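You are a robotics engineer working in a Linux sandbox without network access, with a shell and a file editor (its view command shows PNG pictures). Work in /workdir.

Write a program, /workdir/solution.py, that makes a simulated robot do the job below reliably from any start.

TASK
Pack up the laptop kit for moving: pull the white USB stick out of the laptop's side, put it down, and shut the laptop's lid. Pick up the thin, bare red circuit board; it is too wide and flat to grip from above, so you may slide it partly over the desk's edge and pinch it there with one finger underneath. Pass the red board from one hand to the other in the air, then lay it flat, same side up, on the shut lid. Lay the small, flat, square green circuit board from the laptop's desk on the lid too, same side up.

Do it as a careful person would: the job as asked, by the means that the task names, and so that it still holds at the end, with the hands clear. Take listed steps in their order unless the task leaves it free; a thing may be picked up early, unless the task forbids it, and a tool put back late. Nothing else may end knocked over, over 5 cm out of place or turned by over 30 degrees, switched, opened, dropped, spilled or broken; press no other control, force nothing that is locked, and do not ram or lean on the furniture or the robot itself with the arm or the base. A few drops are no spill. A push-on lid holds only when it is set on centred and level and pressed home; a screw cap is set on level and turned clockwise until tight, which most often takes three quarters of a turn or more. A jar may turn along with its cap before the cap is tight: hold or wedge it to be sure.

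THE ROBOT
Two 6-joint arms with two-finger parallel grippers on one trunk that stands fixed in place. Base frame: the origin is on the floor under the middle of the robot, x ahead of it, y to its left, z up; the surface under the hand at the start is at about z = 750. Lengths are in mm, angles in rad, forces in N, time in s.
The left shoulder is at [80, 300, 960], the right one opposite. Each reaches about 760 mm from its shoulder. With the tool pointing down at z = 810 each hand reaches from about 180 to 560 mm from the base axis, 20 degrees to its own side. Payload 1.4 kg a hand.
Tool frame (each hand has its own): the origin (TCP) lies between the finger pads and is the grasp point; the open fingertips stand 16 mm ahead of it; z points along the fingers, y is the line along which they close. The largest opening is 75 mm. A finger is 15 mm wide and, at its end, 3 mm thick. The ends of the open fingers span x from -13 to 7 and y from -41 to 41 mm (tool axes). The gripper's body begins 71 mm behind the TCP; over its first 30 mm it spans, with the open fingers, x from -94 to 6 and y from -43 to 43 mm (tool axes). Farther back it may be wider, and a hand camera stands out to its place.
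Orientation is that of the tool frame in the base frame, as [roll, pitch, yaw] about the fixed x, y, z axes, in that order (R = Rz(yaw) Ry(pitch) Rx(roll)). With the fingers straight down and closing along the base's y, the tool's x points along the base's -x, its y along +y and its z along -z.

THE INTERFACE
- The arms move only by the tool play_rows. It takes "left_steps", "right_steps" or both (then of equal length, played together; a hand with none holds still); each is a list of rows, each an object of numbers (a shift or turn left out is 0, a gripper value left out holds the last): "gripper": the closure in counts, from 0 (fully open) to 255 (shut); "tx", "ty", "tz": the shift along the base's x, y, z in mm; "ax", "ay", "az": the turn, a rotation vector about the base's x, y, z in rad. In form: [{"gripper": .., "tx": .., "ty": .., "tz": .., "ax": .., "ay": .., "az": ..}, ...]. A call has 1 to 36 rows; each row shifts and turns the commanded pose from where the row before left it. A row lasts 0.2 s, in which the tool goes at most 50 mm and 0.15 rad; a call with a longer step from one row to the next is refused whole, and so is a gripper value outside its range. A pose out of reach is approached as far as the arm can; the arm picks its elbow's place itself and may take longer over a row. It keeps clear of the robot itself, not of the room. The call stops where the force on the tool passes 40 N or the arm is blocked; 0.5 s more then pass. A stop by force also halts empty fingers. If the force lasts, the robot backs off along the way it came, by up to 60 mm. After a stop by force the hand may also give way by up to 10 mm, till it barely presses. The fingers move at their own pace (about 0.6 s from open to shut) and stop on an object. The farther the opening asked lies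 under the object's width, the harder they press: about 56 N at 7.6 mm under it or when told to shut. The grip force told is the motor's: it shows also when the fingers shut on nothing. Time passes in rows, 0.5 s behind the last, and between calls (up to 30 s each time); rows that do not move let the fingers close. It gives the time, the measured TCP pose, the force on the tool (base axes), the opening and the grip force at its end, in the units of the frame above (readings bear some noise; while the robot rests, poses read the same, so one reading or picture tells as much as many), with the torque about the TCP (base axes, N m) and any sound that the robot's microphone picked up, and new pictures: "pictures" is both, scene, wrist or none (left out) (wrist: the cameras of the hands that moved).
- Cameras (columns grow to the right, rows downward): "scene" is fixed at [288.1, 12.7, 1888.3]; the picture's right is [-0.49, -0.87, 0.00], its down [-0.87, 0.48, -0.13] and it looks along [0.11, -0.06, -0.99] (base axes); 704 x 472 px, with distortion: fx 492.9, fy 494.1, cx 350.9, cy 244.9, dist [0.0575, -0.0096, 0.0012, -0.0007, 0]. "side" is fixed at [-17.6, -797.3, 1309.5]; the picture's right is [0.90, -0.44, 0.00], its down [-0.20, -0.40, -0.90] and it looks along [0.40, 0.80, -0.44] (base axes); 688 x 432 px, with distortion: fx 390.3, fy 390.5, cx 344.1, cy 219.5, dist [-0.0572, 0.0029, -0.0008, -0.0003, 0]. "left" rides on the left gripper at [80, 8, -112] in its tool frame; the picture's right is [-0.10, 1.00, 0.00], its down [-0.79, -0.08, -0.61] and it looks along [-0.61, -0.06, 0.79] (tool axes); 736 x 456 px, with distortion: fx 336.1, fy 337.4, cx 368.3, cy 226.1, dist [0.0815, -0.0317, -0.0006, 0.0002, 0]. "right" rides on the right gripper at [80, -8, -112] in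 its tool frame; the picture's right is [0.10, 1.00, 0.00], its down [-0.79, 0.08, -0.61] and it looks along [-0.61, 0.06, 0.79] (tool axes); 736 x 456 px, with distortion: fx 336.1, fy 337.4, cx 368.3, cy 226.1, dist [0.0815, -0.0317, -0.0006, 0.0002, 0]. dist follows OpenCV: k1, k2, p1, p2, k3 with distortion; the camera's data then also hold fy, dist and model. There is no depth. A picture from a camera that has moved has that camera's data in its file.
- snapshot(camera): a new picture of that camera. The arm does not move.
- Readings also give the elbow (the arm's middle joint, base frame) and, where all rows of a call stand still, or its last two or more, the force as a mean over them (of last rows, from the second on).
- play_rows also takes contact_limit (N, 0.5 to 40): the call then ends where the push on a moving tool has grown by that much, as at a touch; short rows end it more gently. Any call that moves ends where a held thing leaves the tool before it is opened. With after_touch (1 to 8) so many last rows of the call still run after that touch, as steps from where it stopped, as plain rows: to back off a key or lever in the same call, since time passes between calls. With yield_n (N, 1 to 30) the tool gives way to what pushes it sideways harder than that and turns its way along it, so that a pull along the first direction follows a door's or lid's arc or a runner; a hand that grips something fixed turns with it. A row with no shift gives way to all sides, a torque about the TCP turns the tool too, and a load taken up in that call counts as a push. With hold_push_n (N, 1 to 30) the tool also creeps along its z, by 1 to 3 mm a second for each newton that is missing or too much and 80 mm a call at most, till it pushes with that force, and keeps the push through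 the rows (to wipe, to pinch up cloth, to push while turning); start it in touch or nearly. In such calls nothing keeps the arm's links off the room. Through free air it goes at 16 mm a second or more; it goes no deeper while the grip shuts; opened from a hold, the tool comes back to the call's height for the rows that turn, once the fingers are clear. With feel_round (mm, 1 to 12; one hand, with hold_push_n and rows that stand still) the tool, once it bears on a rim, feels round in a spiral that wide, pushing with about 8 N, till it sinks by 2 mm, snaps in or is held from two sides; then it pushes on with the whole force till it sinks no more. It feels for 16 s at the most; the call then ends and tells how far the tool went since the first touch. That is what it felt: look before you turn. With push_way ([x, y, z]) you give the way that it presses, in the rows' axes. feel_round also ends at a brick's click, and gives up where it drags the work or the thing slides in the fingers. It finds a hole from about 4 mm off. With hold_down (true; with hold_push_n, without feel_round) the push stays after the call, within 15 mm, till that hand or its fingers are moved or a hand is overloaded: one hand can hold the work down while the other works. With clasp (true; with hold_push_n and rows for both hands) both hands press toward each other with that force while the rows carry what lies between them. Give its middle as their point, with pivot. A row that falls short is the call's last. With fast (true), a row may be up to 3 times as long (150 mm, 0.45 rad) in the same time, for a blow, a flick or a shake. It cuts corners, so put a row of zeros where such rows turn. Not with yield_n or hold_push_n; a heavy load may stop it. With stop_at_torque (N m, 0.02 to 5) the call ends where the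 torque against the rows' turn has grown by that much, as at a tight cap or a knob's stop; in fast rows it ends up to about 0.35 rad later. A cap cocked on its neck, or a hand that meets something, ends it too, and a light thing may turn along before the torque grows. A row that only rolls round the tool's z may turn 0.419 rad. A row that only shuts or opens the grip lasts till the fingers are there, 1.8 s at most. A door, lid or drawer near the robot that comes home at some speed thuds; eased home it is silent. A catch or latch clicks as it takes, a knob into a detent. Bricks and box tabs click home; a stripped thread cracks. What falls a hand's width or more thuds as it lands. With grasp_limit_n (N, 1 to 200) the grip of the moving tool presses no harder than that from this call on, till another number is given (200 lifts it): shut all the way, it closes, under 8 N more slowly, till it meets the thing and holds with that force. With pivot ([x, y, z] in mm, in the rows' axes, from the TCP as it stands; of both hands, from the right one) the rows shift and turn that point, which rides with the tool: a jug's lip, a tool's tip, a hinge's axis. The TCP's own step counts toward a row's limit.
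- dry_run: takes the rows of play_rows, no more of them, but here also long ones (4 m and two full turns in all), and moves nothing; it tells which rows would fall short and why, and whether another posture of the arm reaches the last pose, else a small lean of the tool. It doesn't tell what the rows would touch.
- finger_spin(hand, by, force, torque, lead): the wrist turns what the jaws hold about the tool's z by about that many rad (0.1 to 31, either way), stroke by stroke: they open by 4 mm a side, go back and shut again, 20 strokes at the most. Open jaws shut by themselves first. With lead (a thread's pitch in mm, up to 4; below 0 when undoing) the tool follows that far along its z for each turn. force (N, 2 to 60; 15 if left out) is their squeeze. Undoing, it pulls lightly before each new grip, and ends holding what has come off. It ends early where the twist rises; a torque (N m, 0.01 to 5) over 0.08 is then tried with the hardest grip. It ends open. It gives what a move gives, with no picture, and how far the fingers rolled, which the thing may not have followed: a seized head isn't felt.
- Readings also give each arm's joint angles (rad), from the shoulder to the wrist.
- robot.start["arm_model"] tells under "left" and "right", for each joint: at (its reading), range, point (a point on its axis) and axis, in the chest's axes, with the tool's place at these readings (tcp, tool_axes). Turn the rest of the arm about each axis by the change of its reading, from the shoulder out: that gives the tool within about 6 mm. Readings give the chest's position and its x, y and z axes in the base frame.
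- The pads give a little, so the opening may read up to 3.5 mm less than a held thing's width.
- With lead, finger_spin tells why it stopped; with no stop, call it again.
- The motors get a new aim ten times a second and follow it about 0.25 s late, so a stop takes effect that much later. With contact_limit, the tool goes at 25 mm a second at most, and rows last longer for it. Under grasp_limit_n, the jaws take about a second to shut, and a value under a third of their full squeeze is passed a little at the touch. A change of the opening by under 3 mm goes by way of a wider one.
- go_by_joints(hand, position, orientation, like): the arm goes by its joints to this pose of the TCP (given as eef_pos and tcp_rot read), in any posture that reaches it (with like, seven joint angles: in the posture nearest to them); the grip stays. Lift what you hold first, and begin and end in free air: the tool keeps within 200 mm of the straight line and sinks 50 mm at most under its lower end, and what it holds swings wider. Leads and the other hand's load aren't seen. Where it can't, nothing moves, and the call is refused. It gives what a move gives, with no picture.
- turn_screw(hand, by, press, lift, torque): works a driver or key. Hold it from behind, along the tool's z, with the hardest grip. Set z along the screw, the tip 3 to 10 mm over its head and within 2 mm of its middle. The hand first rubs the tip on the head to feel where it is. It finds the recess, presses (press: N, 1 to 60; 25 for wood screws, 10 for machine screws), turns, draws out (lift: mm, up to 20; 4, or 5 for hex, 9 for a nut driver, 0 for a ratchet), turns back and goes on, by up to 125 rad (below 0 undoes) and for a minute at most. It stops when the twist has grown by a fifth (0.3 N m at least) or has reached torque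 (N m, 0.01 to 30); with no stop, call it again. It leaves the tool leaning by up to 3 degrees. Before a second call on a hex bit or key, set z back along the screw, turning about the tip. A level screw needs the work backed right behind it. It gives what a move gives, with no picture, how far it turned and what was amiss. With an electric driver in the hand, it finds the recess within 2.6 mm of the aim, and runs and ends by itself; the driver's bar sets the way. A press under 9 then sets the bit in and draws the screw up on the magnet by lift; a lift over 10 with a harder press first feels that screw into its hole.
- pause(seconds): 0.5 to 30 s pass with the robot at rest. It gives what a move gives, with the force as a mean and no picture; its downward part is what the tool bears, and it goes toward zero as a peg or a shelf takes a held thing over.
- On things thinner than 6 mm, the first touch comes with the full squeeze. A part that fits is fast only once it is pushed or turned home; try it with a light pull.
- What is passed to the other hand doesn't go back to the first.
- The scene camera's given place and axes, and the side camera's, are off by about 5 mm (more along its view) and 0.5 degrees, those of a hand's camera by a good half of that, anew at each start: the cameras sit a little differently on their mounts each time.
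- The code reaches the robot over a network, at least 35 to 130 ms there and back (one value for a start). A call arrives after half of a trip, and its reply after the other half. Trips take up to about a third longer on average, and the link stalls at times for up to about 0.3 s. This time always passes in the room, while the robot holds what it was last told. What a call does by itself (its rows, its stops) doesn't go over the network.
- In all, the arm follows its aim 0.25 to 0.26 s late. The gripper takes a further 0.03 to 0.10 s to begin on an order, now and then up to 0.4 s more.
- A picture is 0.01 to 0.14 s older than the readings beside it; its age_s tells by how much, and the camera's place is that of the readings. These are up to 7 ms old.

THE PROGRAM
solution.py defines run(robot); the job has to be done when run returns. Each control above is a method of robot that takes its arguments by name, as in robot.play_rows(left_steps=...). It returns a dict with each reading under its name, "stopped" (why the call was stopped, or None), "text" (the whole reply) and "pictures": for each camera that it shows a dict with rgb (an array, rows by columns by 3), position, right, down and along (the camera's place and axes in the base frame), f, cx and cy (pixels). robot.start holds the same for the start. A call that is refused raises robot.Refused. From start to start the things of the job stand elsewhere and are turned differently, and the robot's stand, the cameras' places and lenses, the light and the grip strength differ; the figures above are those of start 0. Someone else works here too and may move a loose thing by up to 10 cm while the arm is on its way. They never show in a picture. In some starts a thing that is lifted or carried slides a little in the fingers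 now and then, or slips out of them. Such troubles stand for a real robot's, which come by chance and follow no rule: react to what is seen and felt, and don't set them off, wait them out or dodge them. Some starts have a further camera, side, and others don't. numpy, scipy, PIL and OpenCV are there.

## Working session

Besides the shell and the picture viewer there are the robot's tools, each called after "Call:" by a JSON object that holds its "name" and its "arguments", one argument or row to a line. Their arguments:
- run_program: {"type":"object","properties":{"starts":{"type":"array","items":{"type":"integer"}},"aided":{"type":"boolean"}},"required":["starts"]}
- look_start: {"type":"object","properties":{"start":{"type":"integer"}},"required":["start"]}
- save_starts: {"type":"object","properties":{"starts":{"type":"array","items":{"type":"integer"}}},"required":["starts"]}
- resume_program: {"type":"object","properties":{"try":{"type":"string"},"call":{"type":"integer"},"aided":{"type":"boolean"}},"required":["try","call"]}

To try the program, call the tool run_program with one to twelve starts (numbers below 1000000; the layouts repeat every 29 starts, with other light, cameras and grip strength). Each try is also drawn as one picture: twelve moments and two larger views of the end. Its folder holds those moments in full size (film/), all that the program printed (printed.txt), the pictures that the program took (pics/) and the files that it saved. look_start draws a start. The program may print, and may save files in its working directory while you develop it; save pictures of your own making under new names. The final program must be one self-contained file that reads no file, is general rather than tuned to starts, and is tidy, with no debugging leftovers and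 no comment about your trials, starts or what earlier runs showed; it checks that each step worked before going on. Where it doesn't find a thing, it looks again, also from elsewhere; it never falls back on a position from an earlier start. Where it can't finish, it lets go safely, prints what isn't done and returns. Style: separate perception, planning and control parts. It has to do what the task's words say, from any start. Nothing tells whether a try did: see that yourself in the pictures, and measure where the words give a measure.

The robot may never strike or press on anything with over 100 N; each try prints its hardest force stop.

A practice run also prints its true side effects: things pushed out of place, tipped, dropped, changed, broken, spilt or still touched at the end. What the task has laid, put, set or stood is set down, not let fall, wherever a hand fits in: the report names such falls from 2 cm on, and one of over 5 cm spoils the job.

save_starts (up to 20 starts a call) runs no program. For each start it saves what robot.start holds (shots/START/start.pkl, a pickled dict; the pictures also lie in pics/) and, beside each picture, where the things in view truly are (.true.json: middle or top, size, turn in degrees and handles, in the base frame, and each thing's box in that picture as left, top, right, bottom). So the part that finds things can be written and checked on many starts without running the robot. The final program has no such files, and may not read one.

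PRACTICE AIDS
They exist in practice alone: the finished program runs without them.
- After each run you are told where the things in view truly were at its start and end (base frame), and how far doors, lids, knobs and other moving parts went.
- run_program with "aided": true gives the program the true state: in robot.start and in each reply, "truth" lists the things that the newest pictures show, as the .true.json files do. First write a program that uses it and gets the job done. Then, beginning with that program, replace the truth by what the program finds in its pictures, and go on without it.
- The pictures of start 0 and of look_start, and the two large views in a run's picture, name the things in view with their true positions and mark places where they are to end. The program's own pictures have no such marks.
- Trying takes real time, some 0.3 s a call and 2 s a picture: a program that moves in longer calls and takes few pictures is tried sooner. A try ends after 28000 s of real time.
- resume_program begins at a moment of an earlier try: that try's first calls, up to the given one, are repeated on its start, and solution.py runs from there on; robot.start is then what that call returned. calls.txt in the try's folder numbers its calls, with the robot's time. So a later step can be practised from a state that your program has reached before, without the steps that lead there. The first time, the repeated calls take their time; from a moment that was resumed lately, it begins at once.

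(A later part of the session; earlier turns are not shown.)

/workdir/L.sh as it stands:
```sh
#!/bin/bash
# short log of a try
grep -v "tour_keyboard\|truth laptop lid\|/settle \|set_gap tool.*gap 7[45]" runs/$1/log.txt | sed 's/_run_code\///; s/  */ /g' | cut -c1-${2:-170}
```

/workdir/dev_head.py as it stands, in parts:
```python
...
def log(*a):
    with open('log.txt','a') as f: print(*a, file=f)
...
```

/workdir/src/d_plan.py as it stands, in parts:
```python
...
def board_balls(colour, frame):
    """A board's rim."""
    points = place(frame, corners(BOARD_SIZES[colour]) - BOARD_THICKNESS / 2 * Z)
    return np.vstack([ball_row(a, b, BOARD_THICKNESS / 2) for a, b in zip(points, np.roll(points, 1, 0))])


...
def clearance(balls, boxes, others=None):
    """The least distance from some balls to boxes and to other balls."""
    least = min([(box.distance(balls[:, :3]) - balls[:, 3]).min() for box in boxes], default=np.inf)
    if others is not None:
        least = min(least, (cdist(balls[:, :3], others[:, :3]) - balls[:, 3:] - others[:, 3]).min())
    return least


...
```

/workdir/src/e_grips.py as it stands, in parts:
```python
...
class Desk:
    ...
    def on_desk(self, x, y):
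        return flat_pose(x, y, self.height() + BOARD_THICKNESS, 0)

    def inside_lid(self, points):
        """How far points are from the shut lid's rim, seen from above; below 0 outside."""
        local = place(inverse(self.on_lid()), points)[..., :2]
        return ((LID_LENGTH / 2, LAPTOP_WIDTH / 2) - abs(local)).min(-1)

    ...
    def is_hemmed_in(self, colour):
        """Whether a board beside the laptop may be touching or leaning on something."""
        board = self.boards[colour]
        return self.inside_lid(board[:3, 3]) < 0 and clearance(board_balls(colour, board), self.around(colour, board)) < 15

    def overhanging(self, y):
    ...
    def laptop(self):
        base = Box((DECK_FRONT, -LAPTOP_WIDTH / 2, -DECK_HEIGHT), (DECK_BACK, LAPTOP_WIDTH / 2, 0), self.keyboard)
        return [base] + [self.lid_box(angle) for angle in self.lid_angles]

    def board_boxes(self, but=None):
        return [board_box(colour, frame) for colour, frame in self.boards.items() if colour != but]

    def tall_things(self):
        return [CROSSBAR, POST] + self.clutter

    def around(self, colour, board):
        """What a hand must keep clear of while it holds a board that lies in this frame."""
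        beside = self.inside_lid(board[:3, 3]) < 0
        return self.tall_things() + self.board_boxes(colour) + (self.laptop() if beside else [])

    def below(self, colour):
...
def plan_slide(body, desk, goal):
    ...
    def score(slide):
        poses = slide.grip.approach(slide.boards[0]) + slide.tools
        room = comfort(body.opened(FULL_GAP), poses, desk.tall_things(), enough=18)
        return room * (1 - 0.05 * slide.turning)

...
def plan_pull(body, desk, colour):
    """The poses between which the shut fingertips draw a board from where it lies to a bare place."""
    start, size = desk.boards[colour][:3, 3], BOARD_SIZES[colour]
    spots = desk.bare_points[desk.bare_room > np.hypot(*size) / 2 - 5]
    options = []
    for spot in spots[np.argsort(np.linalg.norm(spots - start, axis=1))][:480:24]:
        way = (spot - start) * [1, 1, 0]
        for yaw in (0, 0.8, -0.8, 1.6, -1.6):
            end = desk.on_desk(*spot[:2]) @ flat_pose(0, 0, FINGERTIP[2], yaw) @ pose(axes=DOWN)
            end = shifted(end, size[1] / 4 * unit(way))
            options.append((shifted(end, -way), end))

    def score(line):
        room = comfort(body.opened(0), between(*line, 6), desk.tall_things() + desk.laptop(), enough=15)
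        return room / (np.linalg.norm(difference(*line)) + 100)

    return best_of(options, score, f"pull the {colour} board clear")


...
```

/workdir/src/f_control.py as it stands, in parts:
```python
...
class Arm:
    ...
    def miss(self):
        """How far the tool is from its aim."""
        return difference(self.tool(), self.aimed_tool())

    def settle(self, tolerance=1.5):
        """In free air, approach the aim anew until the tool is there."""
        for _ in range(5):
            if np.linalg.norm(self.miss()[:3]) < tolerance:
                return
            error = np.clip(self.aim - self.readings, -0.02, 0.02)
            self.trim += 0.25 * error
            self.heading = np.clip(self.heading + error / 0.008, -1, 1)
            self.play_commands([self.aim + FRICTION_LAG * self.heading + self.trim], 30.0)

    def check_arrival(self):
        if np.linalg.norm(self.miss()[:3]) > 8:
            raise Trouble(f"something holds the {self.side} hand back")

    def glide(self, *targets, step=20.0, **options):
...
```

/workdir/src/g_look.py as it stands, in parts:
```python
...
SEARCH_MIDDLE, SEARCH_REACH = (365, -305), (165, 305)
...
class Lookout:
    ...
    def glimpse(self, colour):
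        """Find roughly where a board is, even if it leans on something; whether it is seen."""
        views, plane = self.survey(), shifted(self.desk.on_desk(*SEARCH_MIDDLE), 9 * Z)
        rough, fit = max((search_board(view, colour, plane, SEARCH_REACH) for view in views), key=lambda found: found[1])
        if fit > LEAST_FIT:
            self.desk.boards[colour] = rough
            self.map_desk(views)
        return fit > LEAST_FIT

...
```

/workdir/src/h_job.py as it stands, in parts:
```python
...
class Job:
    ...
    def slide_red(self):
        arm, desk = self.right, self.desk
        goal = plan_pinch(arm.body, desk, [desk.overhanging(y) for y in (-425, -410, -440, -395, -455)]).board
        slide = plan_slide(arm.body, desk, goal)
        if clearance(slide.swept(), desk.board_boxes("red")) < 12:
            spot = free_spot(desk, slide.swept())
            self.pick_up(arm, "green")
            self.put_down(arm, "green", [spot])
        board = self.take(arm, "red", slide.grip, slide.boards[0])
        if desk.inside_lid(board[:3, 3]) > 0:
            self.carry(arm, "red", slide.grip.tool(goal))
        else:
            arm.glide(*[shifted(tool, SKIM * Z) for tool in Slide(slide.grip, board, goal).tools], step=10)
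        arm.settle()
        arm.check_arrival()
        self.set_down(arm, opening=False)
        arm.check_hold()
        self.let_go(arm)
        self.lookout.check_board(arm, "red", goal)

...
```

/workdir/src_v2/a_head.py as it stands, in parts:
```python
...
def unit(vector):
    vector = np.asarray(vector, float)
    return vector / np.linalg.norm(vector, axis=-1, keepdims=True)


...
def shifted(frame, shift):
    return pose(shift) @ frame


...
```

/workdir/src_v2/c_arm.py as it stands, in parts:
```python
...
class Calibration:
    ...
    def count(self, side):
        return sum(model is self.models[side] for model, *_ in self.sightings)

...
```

```bash
cd /workdir && ./L.sh 027_start206 190 | sed -n '/FAULT/,$p' | grep -v "truth white\|truth bare\|find_board.* -" | head -120
```

```text
@@@ FAULT 206 /workdir/runs/027_start206 right green lay_board 0.78
#156 t304 r carry/glide/faulty tool [ 445.9 -105.1 812.4] miss [ 7.4 91.7 -0.6] F [-5.2 -1.8 1. ] gap 68.9 
 truth control board [435.0, -133.0, 762.0] 173.0 21 
#157 t306 r carry/glide/faulty tool [ 445.7 -104.7 812.3] miss [ 7.6 91.4 -0.4] F [-2.6 -1.2 0.4] gap 34.2 
!!! TROUBLE injected slip
#158 t306 l release/set_gap/faulty tool [327. 330.7 901.9] miss [ 2.9 -0.7 -1.8] F [2.2 0.1 0.1] gap 75.1 
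#159 t307 r release/set_gap/faulty tool [ 446.6 -104.4 811.9] miss [-0.8 -0.3 0.3] F [ 1.5 -0.4 0. ] gap 52.1 
#160 t309 r let_go/glide/faulty tool [ 444.6 -106.7 817.5] miss [1.1 1.9 6.8] F [ 0.4 -0.3 -2.1] gap 52.1 
#161 t310 r let_go/glide/faulty tool [ 444.2 -107.2 844. ] miss [1.6 2.6 8.2] F [-1.1 0.1 -1.6] gap 52.1 
#162 t311 r let_go/set_gap/faulty tool [ 444.3 -107.3 844.6] miss [1.4 2.6 7.7] F [ 0.6 0.5 -2. ] gap 74.8 
#163 t312 r release/set_gap/faulty tool [ 444.3 -107.3 844.6] miss [1.4 2.6 7.7] F [-0.5 0.1 -1.1] gap 74.8 
#165 t315 r park/travel/faulty tool [ 329.7 -329.9 901.5] miss [ 0.2 -0.1 -1.4] F [5.9 0.7 0.2] gap 74.8 
#166 t316 r survey/set_gap/faulty tool [ 329.7 -329.9 901.5] miss [ 0.2 -0.1 -1.4] F [ 4. -0.2 0. ] gap 74.8 
#167 t318 r survey/travel/faulty tool [ 249.1 -340.6 955. ] miss [0.9 0.6 0.1] F [4. 1.2 0.6] gap 74.8 
 truth control board [435.0, -133.0, 762.0] 173.0 21 
#168 t319 r survey/look/faulty tool [ 249. -340.6 954.7] miss [0.9 0.6 0.4] F [3.1 0.4 0.9] gap 74.8 
#169 t320 r survey/travel/faulty tool [ 333. -341.5 954.5] miss [2. 1.5 0.7] F [-5.8 0.6 -2.4] gap 74.8 
 truth control board [435.0, -133.0, 762.0] 173.0 21 
#170 t321 r survey/look/faulty tool [ 333.4 -341.6 954.1] miss [1.6 1.6 1. ] F [-4.4 -0.2 -1.5] gap 74.8 
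#171 t323 r survey/travel/faulty tool [ 398.4 -339.1 954.2] miss [ 1.5 -0.9 0.9] F [-7.6 -0.1 -2.4] gap 74.8 
 truth control board [435.0, -133.0, 762.0] 173.0 21 
#172 t324 r survey/look/faulty tool [ 398.5 -339.1 954.8] miss [ 1.5 -0.9 0.3] F [-4.2 -0.4 -1.2] gap 74.8 
 clutter [([582.0, -336.0], [54.0, 32.0]), ([592.0, -636.0], [44.0, 24.0]), ([610.0, -562.0], [26.0, 22.0])]
 best_of take the green board 15.0 n 16 k 12
#173 t325 r take/set_gap/faulty tool [ 398.4 -339.1 954.2] miss [ 1.5 -0.9 0.9] F [-4. -0.5 -1.3] gap 74.8 
#174 t329 r take/travel/faulty tool [ 424.5 -132.9 803.2] miss [1.8 1.5 1.1] F [ 0.1 -0.9 1.5] gap 74.8 
 truth control board [435.0, -133.0, 762.0] 173.0 21 
#175 t330 r check_board/look/faulty tool [ 423.8 -133. 802.8] miss [2.5 1.6 1.6] F [ 0.4 -1.8 1.2] gap 74.8 
!!! TROUBLE the green board has moved
#176 t331 l release/set_gap/faulty tool [326.5 330.8 902. ] miss [ 3.5 -0.8 -1.9] F [ 1.9 0.9 -0.3] gap 75.1 
#177 t332 r release/set_gap/faulty tool [ 423.5 -132.3 802.8] miss [2.9 0.9 1.6] F [ 0. -0.7 2. ] gap 74.8 
#178 t333 r let_go/glide/faulty tool [ 423.4 -134.9 813.8] miss [ 2.2 -1.2 1.6] F [-0.4 0.6 -2.6] gap 74.8 
#179 t334 r let_go/glide/faulty tool [ 423.4 -146.9 838.4] miss [0.8 0. 2.8] F [-0.1 1.6 -2.8] gap 74.8 
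#180 t335 r let_go/set_gap/faulty tool [ 423.8 -146.8 838.6] miss [ 0.5 -0. 2.6] F [ 0. 0.9 -1.3] gap 74.8 
#181 t336 r release/set_gap/faulty tool [ 423.8 -146.8 838.6] miss [ 0.5 -0. 2.6] F [-0.2 1. -2.4] gap 74.8 
#182 t340 r park/travel/faulty tool [ 331. -329.2 900.2] miss [-1. -0.8 -0.1] F [ 3.6 0.4 -1.1] gap 74.8 
#183 t341 r survey/set_gap/faulty tool [ 330.9 -329.5 900.2] miss [-1. -0.5 -0.1] F [ 0.8 0.8 -2.5] gap 74.8 
#184 t343 r survey/travel/faulty tool [ 251.4 -340.8 954.8] miss [-1.4 0.8 0.3] F [4.5 0.3 0.9] gap 74.8 
 truth control board [435.0, -133.0, 762.0] 173.0 21 
#185 t343 r survey/look/faulty tool [ 250.8 -340.8 954.6] miss [-0.8 0.8 0.5] F [2.5 1.3 1.1] gap 74.8 
#186 t345 r survey/travel/faulty tool [ 335.4 -340.9 955. ] miss [-0.4 0.9 0.1] F [-5.2 0. -1.9] gap 74.8 
 truth control board [435.0, -133.0, 762.0] 173.0 21 
#187 t346 r survey/look/faulty tool [ 335.4 -340.9 955. ] miss [-0.4 0.9 0.1] F [-4.6 0.2 -1.7] gap 74.8 
#188 t348 r survey/travel/faulty tool [ 400.7 -339.8 954.1] miss [-0.7 -0.2 1. ] F [-5.5 -0.4 -1.5] gap 74.8 
 truth control board [435.0, -133.0, 762.0] 173.0 21 
#189 t349 r survey/look/faulty tool [ 400.7 -339.8 954.1] miss [-0.7 -0.2 1. ] F [-3.7 -0.1 -1.1] gap 74.8 
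 clutter [([582.0, -336.0], [54.0, 32.0]), ([592.0, -636.0], [44.0, 24.0]), ([610.0, -562.0], [26.0, 22.0])]
 clutter [([582.0, -336.0], [54.0, 32.0]), ([592.0, -636.0], [44.0, 24.0]), ([610.0, -562.0], [26.0, 22.0])]
 best_of pull the green board clear 0.1 n 100 k 0
#190 t353 r pull_clear/set_gap/faulty tool [ 402.1 -338.4 954. ] miss [-2.1 -1.6 1.1] F [-3.8 0.9 -0.6] gap 0.0 
#191 t356 r pull_clear/travel/faulty tool [ 423.2 -144.1 816.1] miss [-3.2 -2. -1.2] F [-1.3 0.1 1.9] gap 0.0 
#192 t357 r pull_clear/glide/faulty tool [ 418.9 -145.3 797.8] miss [ 1. -0.7 0.1] F [3.2 0.9 0.5] gap 0.0 
#193 t362 r pull_clear/press_along/faulty tool [ 417.7 -170.5 764.8] miss [ 2.2 24.5 33.1] F [2.5 4.4 5.3] gap 0.0 
#194 t364 r pull_clear/glide/faulty tool [ 414.7 -181.6 801.8] miss [ 2.9 11. 13.1] F [ 1.9 -0.9 -2.2] gap 0.0 
#195 t365 r survey/set_gap/faulty tool [ 415.8 -182. 803.1] miss [ 1.8 11.5 11.7] F [ 1.8 1.3 -2.2] gap 74.6 
#197 t368 r survey/travel/faulty tool [ 249.7 -342.5 955.8] miss [ 0.3 2.5 -0.7] F [2.7 1.5 0.5] gap 74.6 
 truth control board [433.0, -133.0, 755.0] 164.0 0 
#198 t369 r survey/look/faulty tool [ 249.7 -342.4 955.8] miss [ 0.3 2.4 -0.7] F [3.2 0.4 1. ] gap 74.6 
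#199 t371 r survey/travel/faulty tool [ 334.9 -342.2 955.4] miss [ 0. 2.2 -0.2] F [-5.3 0.6 -1.1] gap 74.6 
 truth control board [433.0, -133.0, 755.0] 164.0 0 
#200 t372 r survey/look/faulty tool [ 334.9 -342.2 955.4] miss [ 0. 2.2 -0.2] F [-4.7 -0.6 -1.4] gap 74.6 
#201 t373 r survey/travel/faulty tool [ 399.2 -339.6 955. ] miss [ 0.8 -0.4 0.1] F [-0.5 -0.4 0.5] gap 74.6 
 truth control board [433.0, -133.0, 755.0] 164.0 0 
#202 t374 r survey/look/faulty tool [ 399.2 -339.6 955. ] miss [ 0.8 -0.4 0.1] F [-2.9 -0.1 -0.7] gap 74.6 
 clutter [([582.0, -336.0], [54.0, 32.0]), ([594.0, -636.0], [42.0, 24.0]), ([612.0, -562.0], [24.0, 22.0])]
 best_of take the green board 4.3 n 16 k 12
#203 t375 r take/set_gap/faulty tool [ 399.2 -339.6 955. ] miss [ 0.8 -0.4 0.1] F [-3.7 -0.8 -0.7] gap 74.6 
#204 t378 r take/travel/faulty tool [ 434.1 -139.5 804.6] miss [-2.2 0.5 -0.2] F [-0.6 0.2 -0.7] gap 74.6 
 truth control board [433.0, -133.0, 755.0] 164.0 0 
#205 t379 r check_board/look/faulty tool [ 434.1 -139.5 804.6] miss [-2.2 0.5 -0.2] F [-3.2 -0.8 1.2] gap 74.6 
#206 t380 r close_on/set_gap/faulty tool [ 433.8 -138.7 804.6] miss [-1.9 -0.2 -0.2] F [-2.2 -1.7 0.5] gap 63.7 
#207 t381 r close_on/glide/faulty tool [ 438. -135. 781.6] miss [-1.4 2.2 -1.5] F [-13.5 -3.4 2.5] gap 63.7 
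#208 t382 r close_on/settle/faulty tool [ 438.7 -133.4 780.9] miss [-2.2 0.6 -0.8] F [-14.3 -3.7 1.1] gap 63.7 
#209 t383 r close_on/settle/faulty tool [ 437.8 -132.5 779.4] miss [-1.2 -0.3 0.7] F [ 8. 2.1 -0.8] gap 63.7 
#210 t385 r close_on/glide/faulty tool [ 434. -132.8 771.3] miss [ 2.5 -0. -5.3] F [-6.8 -2.6 3.1] gap 63.5 
#211 t387 r grip/set_gap/faulty tool [ 436.3 -128. 769.8] miss [ 0.2 -4.8 -3.8] F [-5.8 -1.7 1.8] gap 42.6 
 best_of lay the green board 14.4 n 48 k 22
 plan_lay [483.3 -11.5 787.7] yaw -86.5 tilt 0.0 (0.5s)
!!! TROUBLE the right hand cannot reach its place
#212 t388 l release/set_gap/faulty tool [326.4 331. 901.8] miss [ 3.6 -1. -1.6] F [ 1. -0.5 -1. ] gap 75.1 
#213 t389 r set_down/glide/faulty tool [ 436. -127.3 769.8] miss [ 0.5 -5.5 -5.1] F [-1.8 0.2 2.7] gap 42.6 
#214 t390 r release/set_gap/faulty tool [ 433.8 -130.7 770.5] miss [ 2.7 -2.1 -5.8] F [-0.9 -0.4 2. ] gap 60.5 
#215 t392 r let_go/glide/faulty tool [ 440.4 -132.8 775. ] miss [ 0.6 -1.2 0.8] F [-5.2 -1.2 0.4] gap 60.6 
#216 t393 r survey/set_gap/faulty tool [ 440.3 -137.6 776.1] miss [ 0.7 3.5 -0.3] F [-2.4 -0.9 0.6] gap 74.9 
#217 t396 r survey/travel/faulty tool [ 250.7 -339.3 956.2] miss [-0.7 -0.7 -1.1] F [6.1 1.4 2.3] gap 74.9 
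 truth control board [434.0, -127.0, 755.0] 164.0 0 
#218 t397 r survey/look/faulty tool [ 249.5 -339.8 955.9] miss [ 0.5 -0.2 -0.8] F [2.5 1.1 0.3] gap 74.9 
#219 t399 r survey/travel/faulty tool [ 334.2 -340. 955. ] miss [ 0.8 -0. 0.1] F [-4.8 0.3 -2. ] gap 74.9 
 truth control board [434.0, -127.0, 755.0] 164.0 0 
#220 t399 r survey/look/faulty tool [ 334.7 -340. 954.9] miss [0.2 0. 0.2] F [-4.3 -0.1 -1. ] gap 74.9 
#221 t401 r survey/travel/faulty tool [ 400.3 -339.6 956.5] miss [-0.4 -0.4 -1.4] F [-7.3 0. -2.5] gap 74.9 
 truth control board [434.0, -127.0, 755.0] 164.0 0 
#222 t402 r survey/look/faulty tool [ 400.3 -339.8 956.5] miss [-0.3 -0.2 -1.4] F [-3.9 0.3 -1.6] gap 74.9 
 clutter [([582.0, -336.0], [54.0, 32.0]), ([592.0, -636.0], [44.0, 24.0]), ([610.0, -562.0], [26.0, 22.0])]
 best_of take the green board -0.4 n 16 k 10
!!! TROUBLE there is no room to take the green board
#223 t403 l release/set_gap/faulty tool [326.2 331.1 902. ] miss [ 3.8 -1.1 -1.9] F [ 1.5 0.4 -0.9] gap 75.1 
#224 t404 r release/set_gap/faulty tool [ 400.4 -339.2 956.5] miss [-0.4 -0.8 -1.4] F [-2.9 -0.1 -0.7] gap 74.9 
#225 t405 r park/travel/faulty tool [ 329.3 -328.8 900.6] miss [ 0.7 -1.2 -0.4] F [ 4.2 -1.2 0.5] gap 74.9 
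#226 t406 r survey/set_gap/faulty tool [ 329.5 -328.9 900.3] miss [ 0.5 -1.1 -0.2] F [ 4.2 -0.7 -0.8] gap 74.9 
#227 t408 r survey/travel/faulty tool [ 250.5 -337.8 953.6] miss [-0.5 -2.2 1.5] F [3.6 0.6 0.4] gap 74.9 
 truth control board [434.0, -127.0, 755.0] 164.0 0 
#228 t409 r survey/look/faulty tool [ 250.5 -338.1 953.6] miss [-0.5 -1.9 1.5] F [ 2.9 -0.3 1.7] gap 74.9 
#229 t411 r survey/travel/faulty tool [ 336.2 -338.7 954.9] miss [-1.2 -1.3 0.2] F [-6.4 0.9 -2.1] gap 74.9 
 truth control board [434.0, -127.0, 755.0] 164.0 0 
#230 t411 r survey/look/faulty tool [ 336.2 -338.7 955.4] miss [-1.3 -1.2 -0.3] F [-2.8 0.1 -1.5] gap 74.9 
#231 t413 r survey/travel/faulty tool [ 403.2 -338.6 954.5] miss [-3.2 -1.4 0.7] F [ 3.5 -1.2 0.8] gap 74.9 
 truth control board [434.0, -127.0, 755.0] 164.0 0 
#232 t414 r survey/look/faulty tool [ 404.4 -338.8 954.4] miss [-4.4 -1.2 0.7] F [-0.5 -1. -0.3] gap 74.9 
 clutter [([582.0, -336.0], [54.0, 32.0]), ([592.0, -636.0], [44.0, 24.0]), ([610.0, -562.0], [26.0, 22.0])]
 clutter [([582.0, -336.0], [54.0, 32.0]), ([592.0, -636.0], [44.0, 24.0]), ([610.0, -562.0], [26.0, 22.0])]
 best_of pull the green board clear 0.1 n 100 k 0
#233 t418 r pull_clear/set_gap/faulty tool [ 404.5 -337.3 954.4] miss [-4.6 -2.7 0.7] F [-0.4 -0.5 0.3] gap 0.8 
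#234 t420 r pull_clear/travel/faulty tool [ 420.6 -145.7 815.7] miss [-0.8 -2.5 -0.8] F [-5.9 -2.6 0. ] gap 0.8 
#235 t422 r pull_clear/glide/faulty tool [ 420.6 -146.9 798.6] miss [-0.9 -1.3 -0.7] F [1.4 0.9 2.3] gap 0.8 
#236 t422 r pull_clear/settle/faulty tool [ 420.5 -147. 799.4] miss [-0.7 -1.2 -1.5] F [-0.4 0. 1.4] gap 0.8 
#237 t423 r pull_clear/settle/faulty tool [ 420.5 -147. 799.4] miss [-0.7 -1.2 -1.5] F [ 0. -0.8 2. ] gap 0.8 
#238 t424 r pull_clear/settle/faulty tool [ 419.6 -147.3 798.6] miss [ 0.1 -0.9 -0.7] F [1.8 0.9 1.6] gap 0.8 
#239 t429 r pull_clear/press_along/faulty tool [ 416.2 -173.4 765.1] miss [ 3.6 25.2 32.9] F [-1. 2.5 5.5] gap 0.1 
#240 t431 r pull_clear/glide/faulty tool [ 406.6 -190.2 799. ] miss [ 9.6 16.9 16. ] F [ 0. 0.6 -2. ] gap 0.1 
```

```bash
cd /workdir && ./L.sh 027_start201 190 | sed -n '/FAULT/,$p' | grep -v "truth white\|truth control\|find_board.* -\|survey\|find_board green" | head -130; cat /tmp/mcA.txt | cut -c1-60 | grep -c ok;  grep FAIL /tmp/mcA.txt
```

```text
@@@ FAULT 201 /workdir/runs/027_start201 left red put_down 0.2
#134 t263 l carry/glide/faulty tool [ 348.3 -182.8 814.4] miss [ 98. 267.9 -6.5] F [ 1.3 -2.5 -0.5] gap 74.9 
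 truth bare circuit board [344.0, -196.0, 771.0] -162.0 21 
#135 t264 l carry/glide/faulty tool [ 347.5 -181.7 813.3] miss [ 98.8 266.9 -5.4] F [-2.9 3.3 -1.1] gap 60.3 
!!! TROUBLE injected slip
#136 t265 l release/set_gap/faulty tool [ 348. -182.4 815.1] miss [-0.5 0.7 -1.7] F [ 3.2 -4.6 -1.2] gap 75.2 
#137 t267 l let_go/glide/faulty tool [ 344.9 -179.9 827. ] miss [-0.2 1.8 -2.6] F [ 3.9 -4.4 -1. ] gap 75.2 
#138 t268 l let_go/glide/faulty tool [ 339.2 -171.8 853.2] miss [-0.8 1.9 -2.8] F [ 2.1 -4.4 -1.1] gap 75.2 
#139 t269 l let_go/set_gap/faulty tool [ 338.7 -171.1 853.4] miss [-0.4 1.3 -3. ] F [-0.3 2.1 -2.1] gap 75.2 
#140 t270 l release/set_gap/faulty tool [ 339.7 -170.6 853.4] miss [-1.3 0.7 -3. ] F [ 1.9 -4.6 -1.5] gap 75.2 
#142 t274 l park/travel/faulty tool [330.8 328.2 900.7] miss [-0.8 1.8 -0.5] F [ 1.8 -0.6 -0.3] gap 75.2 
#143 t276 r release/set_gap/faulty tool [ 322.1 -297.2 827.4] miss [-1.6 1. 2.6] F [-1.4 1.9 1.6] gap 74.5 
#144 t281 r park/travel/faulty tool [ 329.1 -330.2 899.6] miss [0.8 0.2 0.5] F [ 4.4 -0.1 -0.5] gap 74.5 
 truth bare circuit board [344.0, -196.0, 771.0] -162.0 21 
 truth bare circuit board [344.0, -196.0, 771.0] -162.0 21 
 truth bare circuit board [344.0, -196.0, 771.0] -162.0 21 
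 clutter [([584.0, -420.0], [52.0, 16.0]), ([612.0, -650.0], [24.0, 10.0]), ([618.0, -576.0], [18.0, 8.0]), ([630.0, -260.0], [6.0, 12.0])]
 truth bare circuit board [344.0, -196.0, 771.0] -162.0 21 
 truth bare circuit board [344.0, -196.0, 771.0] -162.0 21 
 truth bare circuit board [344.0, -196.0, 771.0] -162.0 21 
 clutter [([584.0, -420.0], [52.0, 16.0]), ([612.0, -650.0], [24.0, 10.0]), ([612.0, -578.0], [24.0, 10.0]), ([630.0, -264.0], [6.0, 12.0]), ([632.0, -292.0], [4.0, 8.0])]
 best_of pinch the red board 12.6 n 75 k 10
 plan_pinch dip 28 at [ 240. -450. 752.5] (1.1s)
 best_of slide the red board 17.6 n 8 k 0
#159 t301 r take/set_gap/faulty tool [ 401.8 -341.1 954.2] miss [-1.9 1.1 1. ] F [-2.4 -0.2 -0.3] gap 74.5 
#160 t303 r take/travel/faulty tool [ 345.3 -191.4 803.4] miss [-2. 0.4 0.5] F [ 1.8 -0.8 2.1] gap 74.5 
 truth bare circuit board [344.0, -196.0, 771.0] -162.0 21 
#161 t304 r check_board/look/faulty tool [ 345.3 -191.3 803.4] miss [-2. 0.3 0.5] F [1. 0.4 1.2] gap 74.5 
!!! TROUBLE the red board has moved
#162 t305 l release/set_gap/faulty tool [330. 328.4 900.9] miss [-0. 1.6 -0.7] F [ 2. -0.6 -0.4] gap 75.2 
#163 t306 r release/set_gap/faulty tool [ 345.3 -191.3 803.4] miss [-2. 0.3 0.5] F [ 0.1 -0.1 2.1] gap 74.5 
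#164 t308 r let_go/glide/faulty tool [ 347. -190.4 813.3] miss [-1.5 0.3 2.4] F [ 0.8 0. -3.9] gap 74.5 
#165 t309 r let_go/glide/faulty tool [ 352. -187.7 841.6] miss [-1.4 -0.2 1.6] F [-0.3 -0.1 -2.4] gap 74.5 
#166 t310 r let_go/set_gap/faulty tool [ 352. -187.7 841.6] miss [-1.4 -0.2 1.6] F [ 0.4 0. -3. ] gap 74.5 
#167 t310 r release/set_gap/faulty tool [ 352.3 -187.6 841.7] miss [-1.7 -0.3 1.5] F [-0.5 -0.1 -2.1] gap 74.5 
#168 t312 r park/travel/faulty tool [ 330.7 -329. 898.8] miss [-0.8 -1. 1.3] F [ 3.9 0.5 -0.4] gap 74.5 
 truth bare circuit board [344.0, -196.0, 771.0] -162.0 21 
 truth bare circuit board [344.0, -196.0, 771.0] -162.0 21 
 truth bare circuit board [344.0, -196.0, 771.0] -162.0 21 
 clutter [([584.0, -420.0], [52.0, 16.0]), ([612.0, -652.0], [24.0, 8.0]), ([600.0, -580.0], [8.0, 8.0]), ([626.0, -576.0], [10.0, 8.0]), ([632.0, -262.0], [4.0, 10.0])]
 clutter [([584.0, -420.0], [52.0, 16.0]), ([612.0, -652.0], [24.0, 8.0]), ([600.0, -580.0], [8.0, 8.0]), ([626.0, -576.0], [10.0, 8.0]), ([632.0, -262.0], [4.0, 10.0])]
 best_of pull the red board clear 0.1 n 100 k 2
#176 t325 r pull_clear/set_gap/faulty tool [ 402.7 -338.5 955.3] miss [-2.7 -1.5 -0.2] F [-3.1 0.3 -1.6] gap 0.0 
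#177 t328 r pull_clear/travel/faulty tool [ 348.1 -210.1 814.6] miss [-2.2 -0.2 0.4] F [-0.3 -1.6 2.1] gap 0.0 
#178 t329 r pull_clear/glide/faulty tool [ 347.3 -210.2 796.4] miss [-1.4 -0.2 1.6] F [1.3 0.2 0.8] gap 0.0 
#179 t330 r pull_clear/settle/faulty tool [ 346.6 -209.3 796.5] miss [-0.7 -1. 1.4] F [ 3.4 0.6 -0.1] gap 0.0 
#180 t330 r pull_clear/settle/faulty tool [ 346.8 -210.6 796.7] miss [-0.9 0.2 1.3] F [ 1.5 0.6 -1.1] gap 0.0 
#181 t331 r pull_clear/settle/faulty tool [ 345.9 -210.9 797.1] miss [-0. 0.5 0.8] F [ 3.5 0.5 -1.5] gap 0.0 
#182 t338 r pull_clear/press_along/faulty tool [ 385. -281.7 770.9] miss [-39.1 71.4 27. ] F [-4.1 1.7 4.8] gap 0.0 
#183 t340 r pull_clear/glide/faulty tool [ 386.3 -285.2 811.5] miss [-1.5 3.5 9.3] F [ 1.8 -0.5 -2.7] gap 0.0 
 truth bare circuit board [367.0, -243.0, 753.0] -180.0 0 
 truth bare circuit board [367.0, -243.0, 753.0] -180.0 0 
 truth bare circuit board [367.0, -243.0, 753.0] -180.0 0 
 clutter [([582.0, -422.0], [54.0, 18.0]), ([610.0, -650.0], [26.0, 10.0]), ([610.0, -580.0], [26.0, 12.0]), ([630.0, -264.0], [6.0, 12.0]), ([632.0, -292.0], [4.0, 8.0])]
 truth bare circuit board [367.0, -243.0, 753.0] -180.0 0 
 truth bare circuit board [367.0, -243.0, 753.0] -180.0 0 
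 truth bare circuit board [367.0, -243.0, 753.0] -180.0 0 
 clutter [([584.0, -422.0], [52.0, 18.0]), ([610.0, -580.0], [26.0, 12.0]), ([612.0, -652.0], [24.0, 8.0]), ([630.0, -262.0], [6.0, 10.0]), ([632.0, -292.0], [4.0, 8.0])]
 best_of pinch the red board 12.6 n 75 k 10
 plan_pinch dip 28 at [ 240. -450. 752.5] (1.8s)
 best_of slide the red board 18.0 n 8 k 0
#199 t362 r take/set_gap/faulty tool [ 399.3 -340.7 954.9] miss [0.6 0.7 0.2] F [-4.2 -0.3 -1.8] gap 74.9 
#200 t364 r take/travel/faulty tool [ 366.8 -244.7 805.1] miss [-0.2 0.7 -1.3] F [ 1.7 -0.5 1.1] gap 74.9 
 truth bare circuit board [367.0, -243.0, 753.0] -180.0 0 
#201 t365 r check_board/look/faulty tool [ 366.8 -244.7 805.1] miss [-0.2 0.7 -1.3] F [ 0.1 -0.6 1.8] gap 74.9 
#202 t367 r close_on/glide/faulty tool [ 371.5 -235.7 796. ] miss [ 0. 2. -10.3] F [ 1.4 -1. 4.9] gap 74.6 
#203 t367 r close_on/settle/faulty tool [ 371.6 -235.5 795.2] miss [-0.1 1.8 -9.5] F [ 1.1 -2.2 8.3] gap 74.5 
#204 t368 r close_on/settle/faulty tool [ 371.6 -235.6 795.3] miss [-0.1 1.8 -9.5] F [-0.5 -2.1 8.5] gap 74.6 
#205 t369 r close_on/settle/faulty tool [ 371.3 -235.6 794.8] miss [ 0.1 1.9 -9.1] F [ 2.2 -2.6 9.8] gap 74.5 
#206 t370 r close_on/settle/faulty tool [ 371.3 -235.3 794.8] miss [ 0.2 1.6 -9. ] F [ 3.2 -1.5 10.3] gap 74.5 
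#207 t370 r close_on/settle/faulty tool [ 371.5 -235.2 794.7] miss [-0. 1.5 -8.9] F [ 2.8 -0.5 12.3] gap 74.5 
#208 t372 r ease_to/glide/faulty tool [ 371.3 -235.2 793.5] miss [ 0.1 1.5 -20.8] F [ 3.6 -1.3 17.2] gap 74.6 
#209 t374 r ease_to/glide/faulty tool [ 372.4 -238.5 792.8] miss [ -0.8 -7.2 -20.2] F [ 3.4 2.4 14.4] gap 74.9 
#210 t375 r ease_to/glide/faulty tool [ 372.4 -238.4 792.8] miss [ -0.8 -7.3 -18.8] F [ 2.1 2. 13.4] gap 75.0 
#211 t376 r ease_to/glide/faulty tool [ 372.3 -238.2 792.8] miss [ -0.7 -7.6 -17.5] F [ 3.3 1. 12.3] gap 75.0 
#212 t379 r close_on/glide/faulty tool [ 369.3 -238.8 784.5] miss [ 1.2 -10.9 -18.6] F [-0.8 1.2 13.7] gap 75.1 
#213 t380 r grip/set_gap/faulty tool [ 368.5 -236.1 783.5] miss [ 2. -13.6 -17.6] F [ 2.8 -0.3 12.7] gap 60.3 
!!! TROUBLE the right hand does not hold the red board
#214 t381 l release/set_gap/faulty tool [329. 328.9 901.6] miss [ 0.9 1.1 -1.4] F [ 0.6 -0.8 -1.3] gap 75.2 
#215 t382 r release/set_gap/faulty tool [ 367.9 -241.2 783.6] miss [ 2.5 -8.4 -17.7] F [ 2.6 -0.7 14.2] gap 74.6 
#216 t383 r let_go/glide/faulty tool [ 367.9 -241.4 784.7] miss [ 4.9 -8.2 -7. ] F [-5.2 -0.6 5.6] gap 74.7 
#217 t384 r let_go/glide/faulty tool [ 375.6 -247.2 796. ] miss [ 2.8 -2.4 9.2] F [-1.6 0.3 -1.1] gap 74.7 
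#218 t385 r let_go/set_gap/faulty tool [ 375.6 -247.2 796. ] miss [ 2.8 -2.4 9.2] F [-0.4 -0.2 -0.8] gap 74.7 
#219 t386 r release/set_gap/faulty tool [ 375.6 -247.2 796. ] miss [ 2.8 -2.4 9.2] F [-1.4 -0.6 -1.3] gap 74.7 
#220 t388 r park/travel/faulty tool [ 329.5 -327.3 890.1] miss [ 0.5 -2.7 10. ] F [7. 0.3 0. ] gap 74.7 
 truth bare circuit board [367.0, -243.0, 753.0] -180.0 0 
 truth bare circuit board [367.0, -243.0, 753.0] -180.0 0 
 truth bare circuit board [367.0, -243.0, 753.0] -180.0 0 
 clutter [([584.0, -420.0], [52.0, 16.0]), ([610.0, -578.0], [26.0, 10.0]), ([612.0, -650.0], [24.0, 10.0]), ([630.0, -262.0], [6.0, 10.0]), ([632.0, -292.0], [4.0, 8.0])]
 truth bare circuit board [367.0, -243.0, 753.0] -180.0 0 
 truth bare circuit board [367.0, -243.0, 753.0] -180.0 0 
 truth bare circuit board [367.0, -243.0, 753.0] -180.0 0 
 clutter [([584.0, -420.0], [52.0, 16.0]), ([608.0, -578.0], [28.0, 10.0]), ([612.0, -650.0], [24.0, 10.0]), ([630.0, -262.0], [6.0, 10.0])]
 best_of pinch the red board 12.6 n 75 k 10
 plan_pinch dip 28 at [ 240. -450. 752.5] (1.2s)
 best_of slide the red board 18.0 n 8 k 0
#235 t407 r take/set_gap/faulty tool [ 401.7 -338.3 944.5] miss [-1.8 -1.7 10.6] F [-4.6 0.2 -1.6] gap 74.7 
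#236 t409 r take/travel/faulty tool [ 364.5 -241.5 794.1] miss [ 3. -2.3 9.6] F [-1. -1.1 2.1] gap 74.7 
 truth bare circuit board [367.0, -243.0, 753.0] -180.0 0 
#237 t410 r check_board/look/faulty tool [ 364.5 -241.5 794.1] miss [ 3. -2.3 9.6] F [ 0.6 -0.3 2.3] gap 74.7 
#238 t412 r close_on/glide/faulty tool [ 367.8 -236.9 792.8] miss [ 4. 3.8 -7. ] F [-3.7 -2.9 9. ] gap 74.7 
#239 t412 r close_on/settle/faulty tool [ 367.8 -236.9 792.7] miss [ 4.1 3.8 -6.8] F [-1.2 -3.6 10.6] gap 74.7 
#240 t413 r close_on/settle/faulty tool [ 367.3 -236.3 792.1] miss [ 4.5 3.3 -6.2] F [-2.3 -4. 10.8] gap 74.6 
#241 t414 r close_on/settle/faulty tool [ 367.3 -236. 792.1] miss [ 4.6 3. -6.2] F [-2.4 -3.6 10.3] gap 74.6 
#242 t415 r close_on/settle/faulty tool [ 367.3 -236. 792.1] miss [ 4.6 3. -6.2] F [ 0.7 -3.9 12. ] gap 74.6 
#243 t416 r close_on/settle/faulty tool [ 367.2 -235.8 792. ] miss [ 4.6 2.7 -6.2] F [-2.1 -3.8 12.1] gap 74.6 
#244 t417 r ease_to/glide/faulty tool [ 367.4 -235.9 791.4] miss [ 4.4 2.8 -18.7] F [ 0.5 -3.3 18.8] gap 74.5 
#245 t418 r ease_to/glide/faulty tool [ 367. -235.8 791.6] miss [ 4.9 2.8 -17.6] F [-1. -3.5 14.1] gap 74.5 
#246 t420 r ease_to/glide/faulty tool [ 367. -235.9 791.6] miss [ 4.8 2.8 -16.3] F [ 0. -3.1 13.8] gap 74.5 
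#247 t421 r ease_to/glide/faulty tool [ 368.2 -239.4 790.4] miss [ 3.6 -5.7 -17.6] F [ 3.6 1. 16.3] gap 74.7 
#248 t422 r ease_to/glide/faulty tool [ 368.2 -239.4 790.4] miss [ 3.7 -5.7 -16.3] F [-0.4 1. 14.2] gap 74.7 
#249 t423 r ease_to/glide/faulty tool [ 368.2 -239.4 790.2] miss [ 3.7 -5.7 -14.8] F [ 1.6 -0.4 13.3] gap 74.7 
#250 t426 r close_on/glide/faulty tool [ 365.2 -238.8 782.2] miss [ 5.6 -10.2 -16.1] F [ 1.3 -0.6 16.6] gap 74.9 
#251 t427 r grip/set_gap/faulty tool [ 365.1 -235.3 781.2] miss [ 5.6 -13.7 -15.1] F [ 0.9 -1.1 15.4] gap 60.0 
!!! TROUBLE the right hand does not hold the red board
#252 t428 l release/set_gap/faulty tool [328.4 328.9 901.2] miss [ 1.5 1.1 -1. ] F [-0.1 -0.3 -0.9] gap 75.2 
#253 t429 r release/set_gap/faulty tool [ 364.5 -240.7 781.5] miss [ 6.3 -8.3 -15.5] F [-0.4 -1.5 16.7] gap 74.9 
#254 t431 r let_go/glide/faulty tool [ 365.2 -240.8 782.9] miss [ 7.9 -8.2 -5.1] F [-6.8 -2.3 7.2] gap 75.0 
#255 t432 r let_go/glide/faulty tool [ 379.3 -243.6 791.6] miss [-0.6 -5.3 13.7] F [-2.1 -0.8 -0.9] gap 75.0 
#256 t432 r let_go/set_gap/faulty tool [ 379.3 -243.6 791.6] miss [-0.6 -5.3 13.7] F [-2.7 -0.3 -0.3] gap 75.0 
#257 t433 r release/set_gap/faulty tool [ 379.3 -243.6 791.6] miss [-0.6 -5.3 13.7] F [-1.4 -0.6 -0.7] gap 75.0 
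#258 t435 r park/travel/faulty tool [ 333.9 -327. 885.5] miss [-4. -3. 14.7] F [ 3.7 0.1 -0.5] gap 75.0 
 truth bare circuit board [367.0, -243.0, 753.0] -180.0 0 
 truth bare circuit board [367.0, -243.0, 753.0] -180.0 0 
 truth bare circuit board [367.0, -243.0, 753.0] -180.0 0 
 clutter [([586.0, -420.0], [50.0, 16.0]), ([612.0, -652.0], [24.0, 8.0]), ([612.0, -578.0], [24.0, 10.0]), ([632.0, -262.0], [4.0, 10.0])]
 clutter [([586.0, -420.0], [50.0, 16.0]), ([612.0, -652.0], [24.0, 8.0]), ([612.0, -578.0], [24.0, 10.0]), ([632.0, -262.0], [4.0, 10.0])]
 best_of pull the red board clear 0.1 n 100 k 0
#266 t448 r pull_clear/set_gap/faulty tool [ 409.1 -335.3 939.1] miss [-9.1 -4.7 16.1] F [-3.1 0.6 -1.5] gap 0.2 
#267 t451 r pull_clear/travel/faulty tool [ 356.9 -260.3 798.8] miss [ 3. -4.7 16.2] F [-3.3 -1.6 1.6] gap 0.2 
52
```

```bash
cd /workdir && cat > t70.py <<'E'
import glob,re,numpy as np,collections
first=collections.defaultdict(list);last=collections.defaultdict(list)
for f in sorted(glob.glob('runs/017_*/log.txt')+glob.glob('runs/018_*/log.txt')+glob.glob('runs/020_*/log.txt')+glob.glob('runs/026_*/log.txt')):
    L=[]
    for l in open(f):
        m=re.match(r'#(\d+) t\d+ (\w) (\S+) tool \[(.*?)\] miss \[(.*?)\]',l)
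        if m: L.append((m[3],np.linalg.norm([float(x) for x in m[5].split()]),f,m[1]))
    for i,(n,e,f,k) in enumerate(L):
        if n.endswith('settle'):
            if not L[i-1][0].endswith('settle'): first[n].append((L[i-1][1],f,k))
            if i+1==len(L) or not L[i+1][0].endswith('settle'): last[n].append((e,f,k))
for n in first:
    a=sorted(first[n]);b=sorted(last[n])
    print(n,len(a),'before',[round(x[0],1) for x in a[-5:]],'after',[round(x[0],1) for x in b[-5:]],b[-1][1:])
E
python3 t70.py; cat /tmp/mcA.txt | cut -c1-60 | grep -c ok;  grep -A1 FAIL /tmp/mcA.txt; tail -1 /tmp/mcA.txt
```

```text
_run_code/unplug_stick/settle 25 before [np.float64(3.4), np.float64(3.5), np.float64(3.9), np.float64(4.2), np.float64(4.5)] after [np.float64(1.3), np.float64(1.4), np.float64(1.4), np.float64(1.4), np.float64(1.9)] ('runs/020_start1003/log.txt', '45')
take/close_on/settle 55 before [np.float64(3.3), np.float64(3.3), np.float64(3.9), np.float64(4.3), np.float64(4.8)] after [np.float64(1.5), np.float64(1.5), np.float64(1.5), np.float64(1.9), np.float64(2.0)] ('runs/018_start80/log.txt', '168')
pass_red/pinch_red/settle 21 before [np.float64(2.9), np.float64(3.1), np.float64(3.3), np.float64(3.4), np.float64(3.8)] after [np.float64(1.3), np.float64(1.4), np.float64(1.4), np.float64(1.5), np.float64(1.5)] ('runs/020_start1005/log.txt', '117')
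hand_over/close_on/settle 30 before [np.float64(5.4), np.float64(5.5), np.float64(5.6), np.float64(5.6), np.float64(5.7)] after [np.float64(1.5), np.float64(1.5), np.float64(1.8), np.float64(2.1), np.float64(3.1)] ('runs/026_start1015/log.txt', '144')
pass_red/slide_red/settle 24 before [np.float64(2.8), np.float64(3.1), np.float64(3.5), np.float64(3.7), np.float64(3.8)] after [np.float64(1.4), np.float64(1.4), np.float64(1.4), np.float64(1.4), np.float64(1.5)] ('runs/020_start1008/log.txt', '108')
60
failed 0
```

```bash
cd /workdir && export OMP_NUM_THREADS=1 && cat > sub.py <<'E'
def sub(f,a,b):
    f='/workdir/src/'+f; s=open(f).read(); assert s.count(a)==1,(f,a,s.count(a)); open(f,'w').write(s.replace(a,b))
E
python3 - <<'E'
from sub import sub
sub('f_control.py','''        """In free air, approach the aim anew until the tool is there."""
        for _ in range(5):''','''        """In free air, approach the aim anew until the tool is there."""
        trim = self.trim.copy()
        for _ in range(5):''')
sub('f_control.py','''
    def check_arrival(self):
        if np.linalg.norm(self.miss()[:3]) > 8:
            raise''','''        if np.linalg.norm(self.miss()[:3]) > 6:
            self.trim = trim
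            raise''')
sub('h_job.py','''        arm.check_arrival()
''','')
sub('e_grips.py','''        """Whether a board beside the laptop may be touching or leaning on something."""
        board = self.boards[colour]
        return self.inside_lid(board[:3, 3]) < 0 and clearance(board_balls(colour, board), self.around(colour, board)) < 15
''','''        """Whether a board beside the laptop is too near to something for a finger to fit in."""
        board = self.boards[colour]
        room = clearance(board_balls(colour, board), self.around(colour, board))
        return self.inside_lid(board[:3, 3]) < 0 and room < 26
''')
sub('e_grips.py','''    def around(self, colour, board):
        """What a hand must keep clear of while it holds a board that lies in this frame."""
        beside = self.inside_lid(board[:3, 3]) < 0
        return self.tall_things() + self.board_boxes(colour) + (self.laptop() if beside else [])
''','''    def rising_above(self, board):
        """What is higher than a board that lies in this frame."""
        return self.tall_things() + (self.laptop() if self.inside_lid(board[:3, 3]) < 0 else [])

    def around(self, colour, board):
        """What a hand must keep clear of while it holds a board that lies in this frame."""
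        return self.rising_above(board) + self.board_boxes(colour)
''')
sub('e_grips.py','poses, desk.tall_things(), enough=18)\n        return room * (1','poses, desk.rising_above(board), enough=18)\n        return room * (1')
sub('e_grips.py','''            end = shifted(end, size[1] / 4 * unit(way))
''','')
sub('g_look.py','shifted(self.desk.on_desk(*SEARCH_MIDDLE), 9 * Z)','shifted(self.desk.on_desk(*SEARCH_MIDDLE), 4 * Z)')
E
grep -n "check_arrival" src/*.py; sed -n '/^def plan_pull/,/^def plan_taking/p' src/e_grips.py; python3 - <<'E'
import re
L=open('/tmp/mcA.txt').read().splitlines()
for key in ('read','bar','joint','arm'):
    v=sorted((int(m[1]),m[2],l[:50]) for l in L for m in [re.search(r"'%s': \((-?\d+), '(\w+)'"%key,l)] if m)
    print(key,v[:6])
for key in ('shut lid','pinch red','slide red','pass','lay red','take green','lay green'):
    v=sorted(float(x) for l in L for x in re.findall(key+r' (-?[\d.]+)/',l)); print(key,v[:8])
E
```

```text
def plan_pull(body, desk, colour):
    """The poses between which the shut fingertips draw a board from where it lies to a bare place."""
    start, size = desk.boards[colour][:3, 3], BOARD_SIZES[colour]
    spots = desk.bare_points[desk.bare_room > np.hypot(*size) / 2 - 5]
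    options = []
    for spot in spots[np.argsort(np.linalg.norm(spots - start, axis=1))][:480:24]:
        way = (spot - start) * [1, 1, 0]
        for yaw in (0, 0.8, -0.8, 1.6, -1.6):
            end = desk.on_desk(*spot[:2]) @ flat_pose(0, 0, FINGERTIP[2], yaw) @ pose(axes=DOWN)
            options.append((shifted(end, -way), end))

    def score(line):
        room = comfort(body.opened(0), between(*line, 6), desk.tall_things() + desk.laptop(), enough=15)
        return room / (np.linalg.norm(difference(*line)) + 100)

    return best_of(options, score, f"pull the {colour} board clear")


def plan_taking(taker, desk, board, giver_balls, giver_tool, ways_round=(0, 2)):
read [(3, 'close_on', '6 (269, -273, -94) (385, -353, -148) ok 11s 883 sh'), (5, 'close_on', '25 (338, -291, -178) (392, -488, 153) ok 10s 783 s'), (6, 'carry', '10 (293, -293, -17) (364, -447, -87) ok 11s 780 sh'), (7, 'carry', '25 (402, -301, -185) (418, -392, 174) ok 10s 830 s'), (8, 'carry', '10 (391, -311, -11) (364, -447, -87) ok 10s 846 sh'), (8, 'carry', '24 (274, -256, 11) (310, -349, 6) ok 13s 879 shut ')]
bar [(5, 'close_on', '25 (338, -291, -178) (392, -488, 153) ok 10s 783 s'), (5, 'close_on', '6 (269, -273, -94) (385, -353, -148) ok 11s 883 sh'), (8, 'carry', '10 (347, -344, -5) (308, -481, -88) ok 13s 833 shu'), (9, 'carry', '18 (367, -471, 64) (247, -391, -25) ok 12s 963 shu'), (11, 'carry', '10 (391, -311, -11) (364, -447, -87) ok 10s 846 sh'), (12, 'close_on', '18 (357, -414, 43) (308, -326, -11) ok 11s 956 shu')]
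joint [(2, 'pinch_red', '7 (368, -294, -31) (396, -496, 156) ok 11s 764 shu'), (3, 'carry', '9 (426, -193, 15) (349, -310, -54) ok 12s 905 shut'), (3, 'pinch_red', '1 (373, -243, 151) (363, -424, -143) ok 11s 814 sh'), (3, 'pinch_red', '11 (335, -382, 90) (409, -365, -81) ok 11s 830 shu'), (4, 'carry', '0 (336, -222, -56) (359, -404, 150) ok 12s 895 shu'), (4, 'pinch_red', '14 (331, -272, -135) (311, -454, -130) ok 11s 876 ')]
arm [(18, 'carry', '0 (336, -222, -56) (359, -404, 150) ok 12s 895 shu'), (18, 'carry', '1 (373, -243, 151) (363, -424, -143) ok 11s 814 sh'), (18, 'carry', '1 (373, -243, 151) (376, -428, -150) ok 10s 831 sh'), (18, 'carry', '10 (293, -293, -17) (364, -447, -87) ok 11s 780 sh'), (18, 'carry', '11 (335, -382, 90) (409, -365, -81) ok 11s 830 shu'), (18, 'carry', '12 (316, -290, 168) (289, -401, 74) ok 12s 901 shu')]
shut lid [12.0, 12.0, 12.0, 12.0, 12.0, 12.0, 12.0, 12.0]
pinch red [8.0, 8.0, 8.7, 8.8, 10.0, 10.0, 11.0, 11.0]
slide red [7.2, 13.0, 15.0, 16.0, 16.0, 17.0, 17.0, 17.0]
pass [0.11, 0.12, 0.12, 0.13, 0.13, 0.14, 0.14, 0.15]
lay red [19.0, 19.0, 19.0, 19.0, 19.0, 19.0, 19.0, 19.0]
take green [15.0, 15.0, 15.0, 15.0, 15.0, 15.0, 15.0, 15.0]
lay green [18.0, 18.0, 18.0, 18.0, 19.0, 19.0, 19.0, 19.0]
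```

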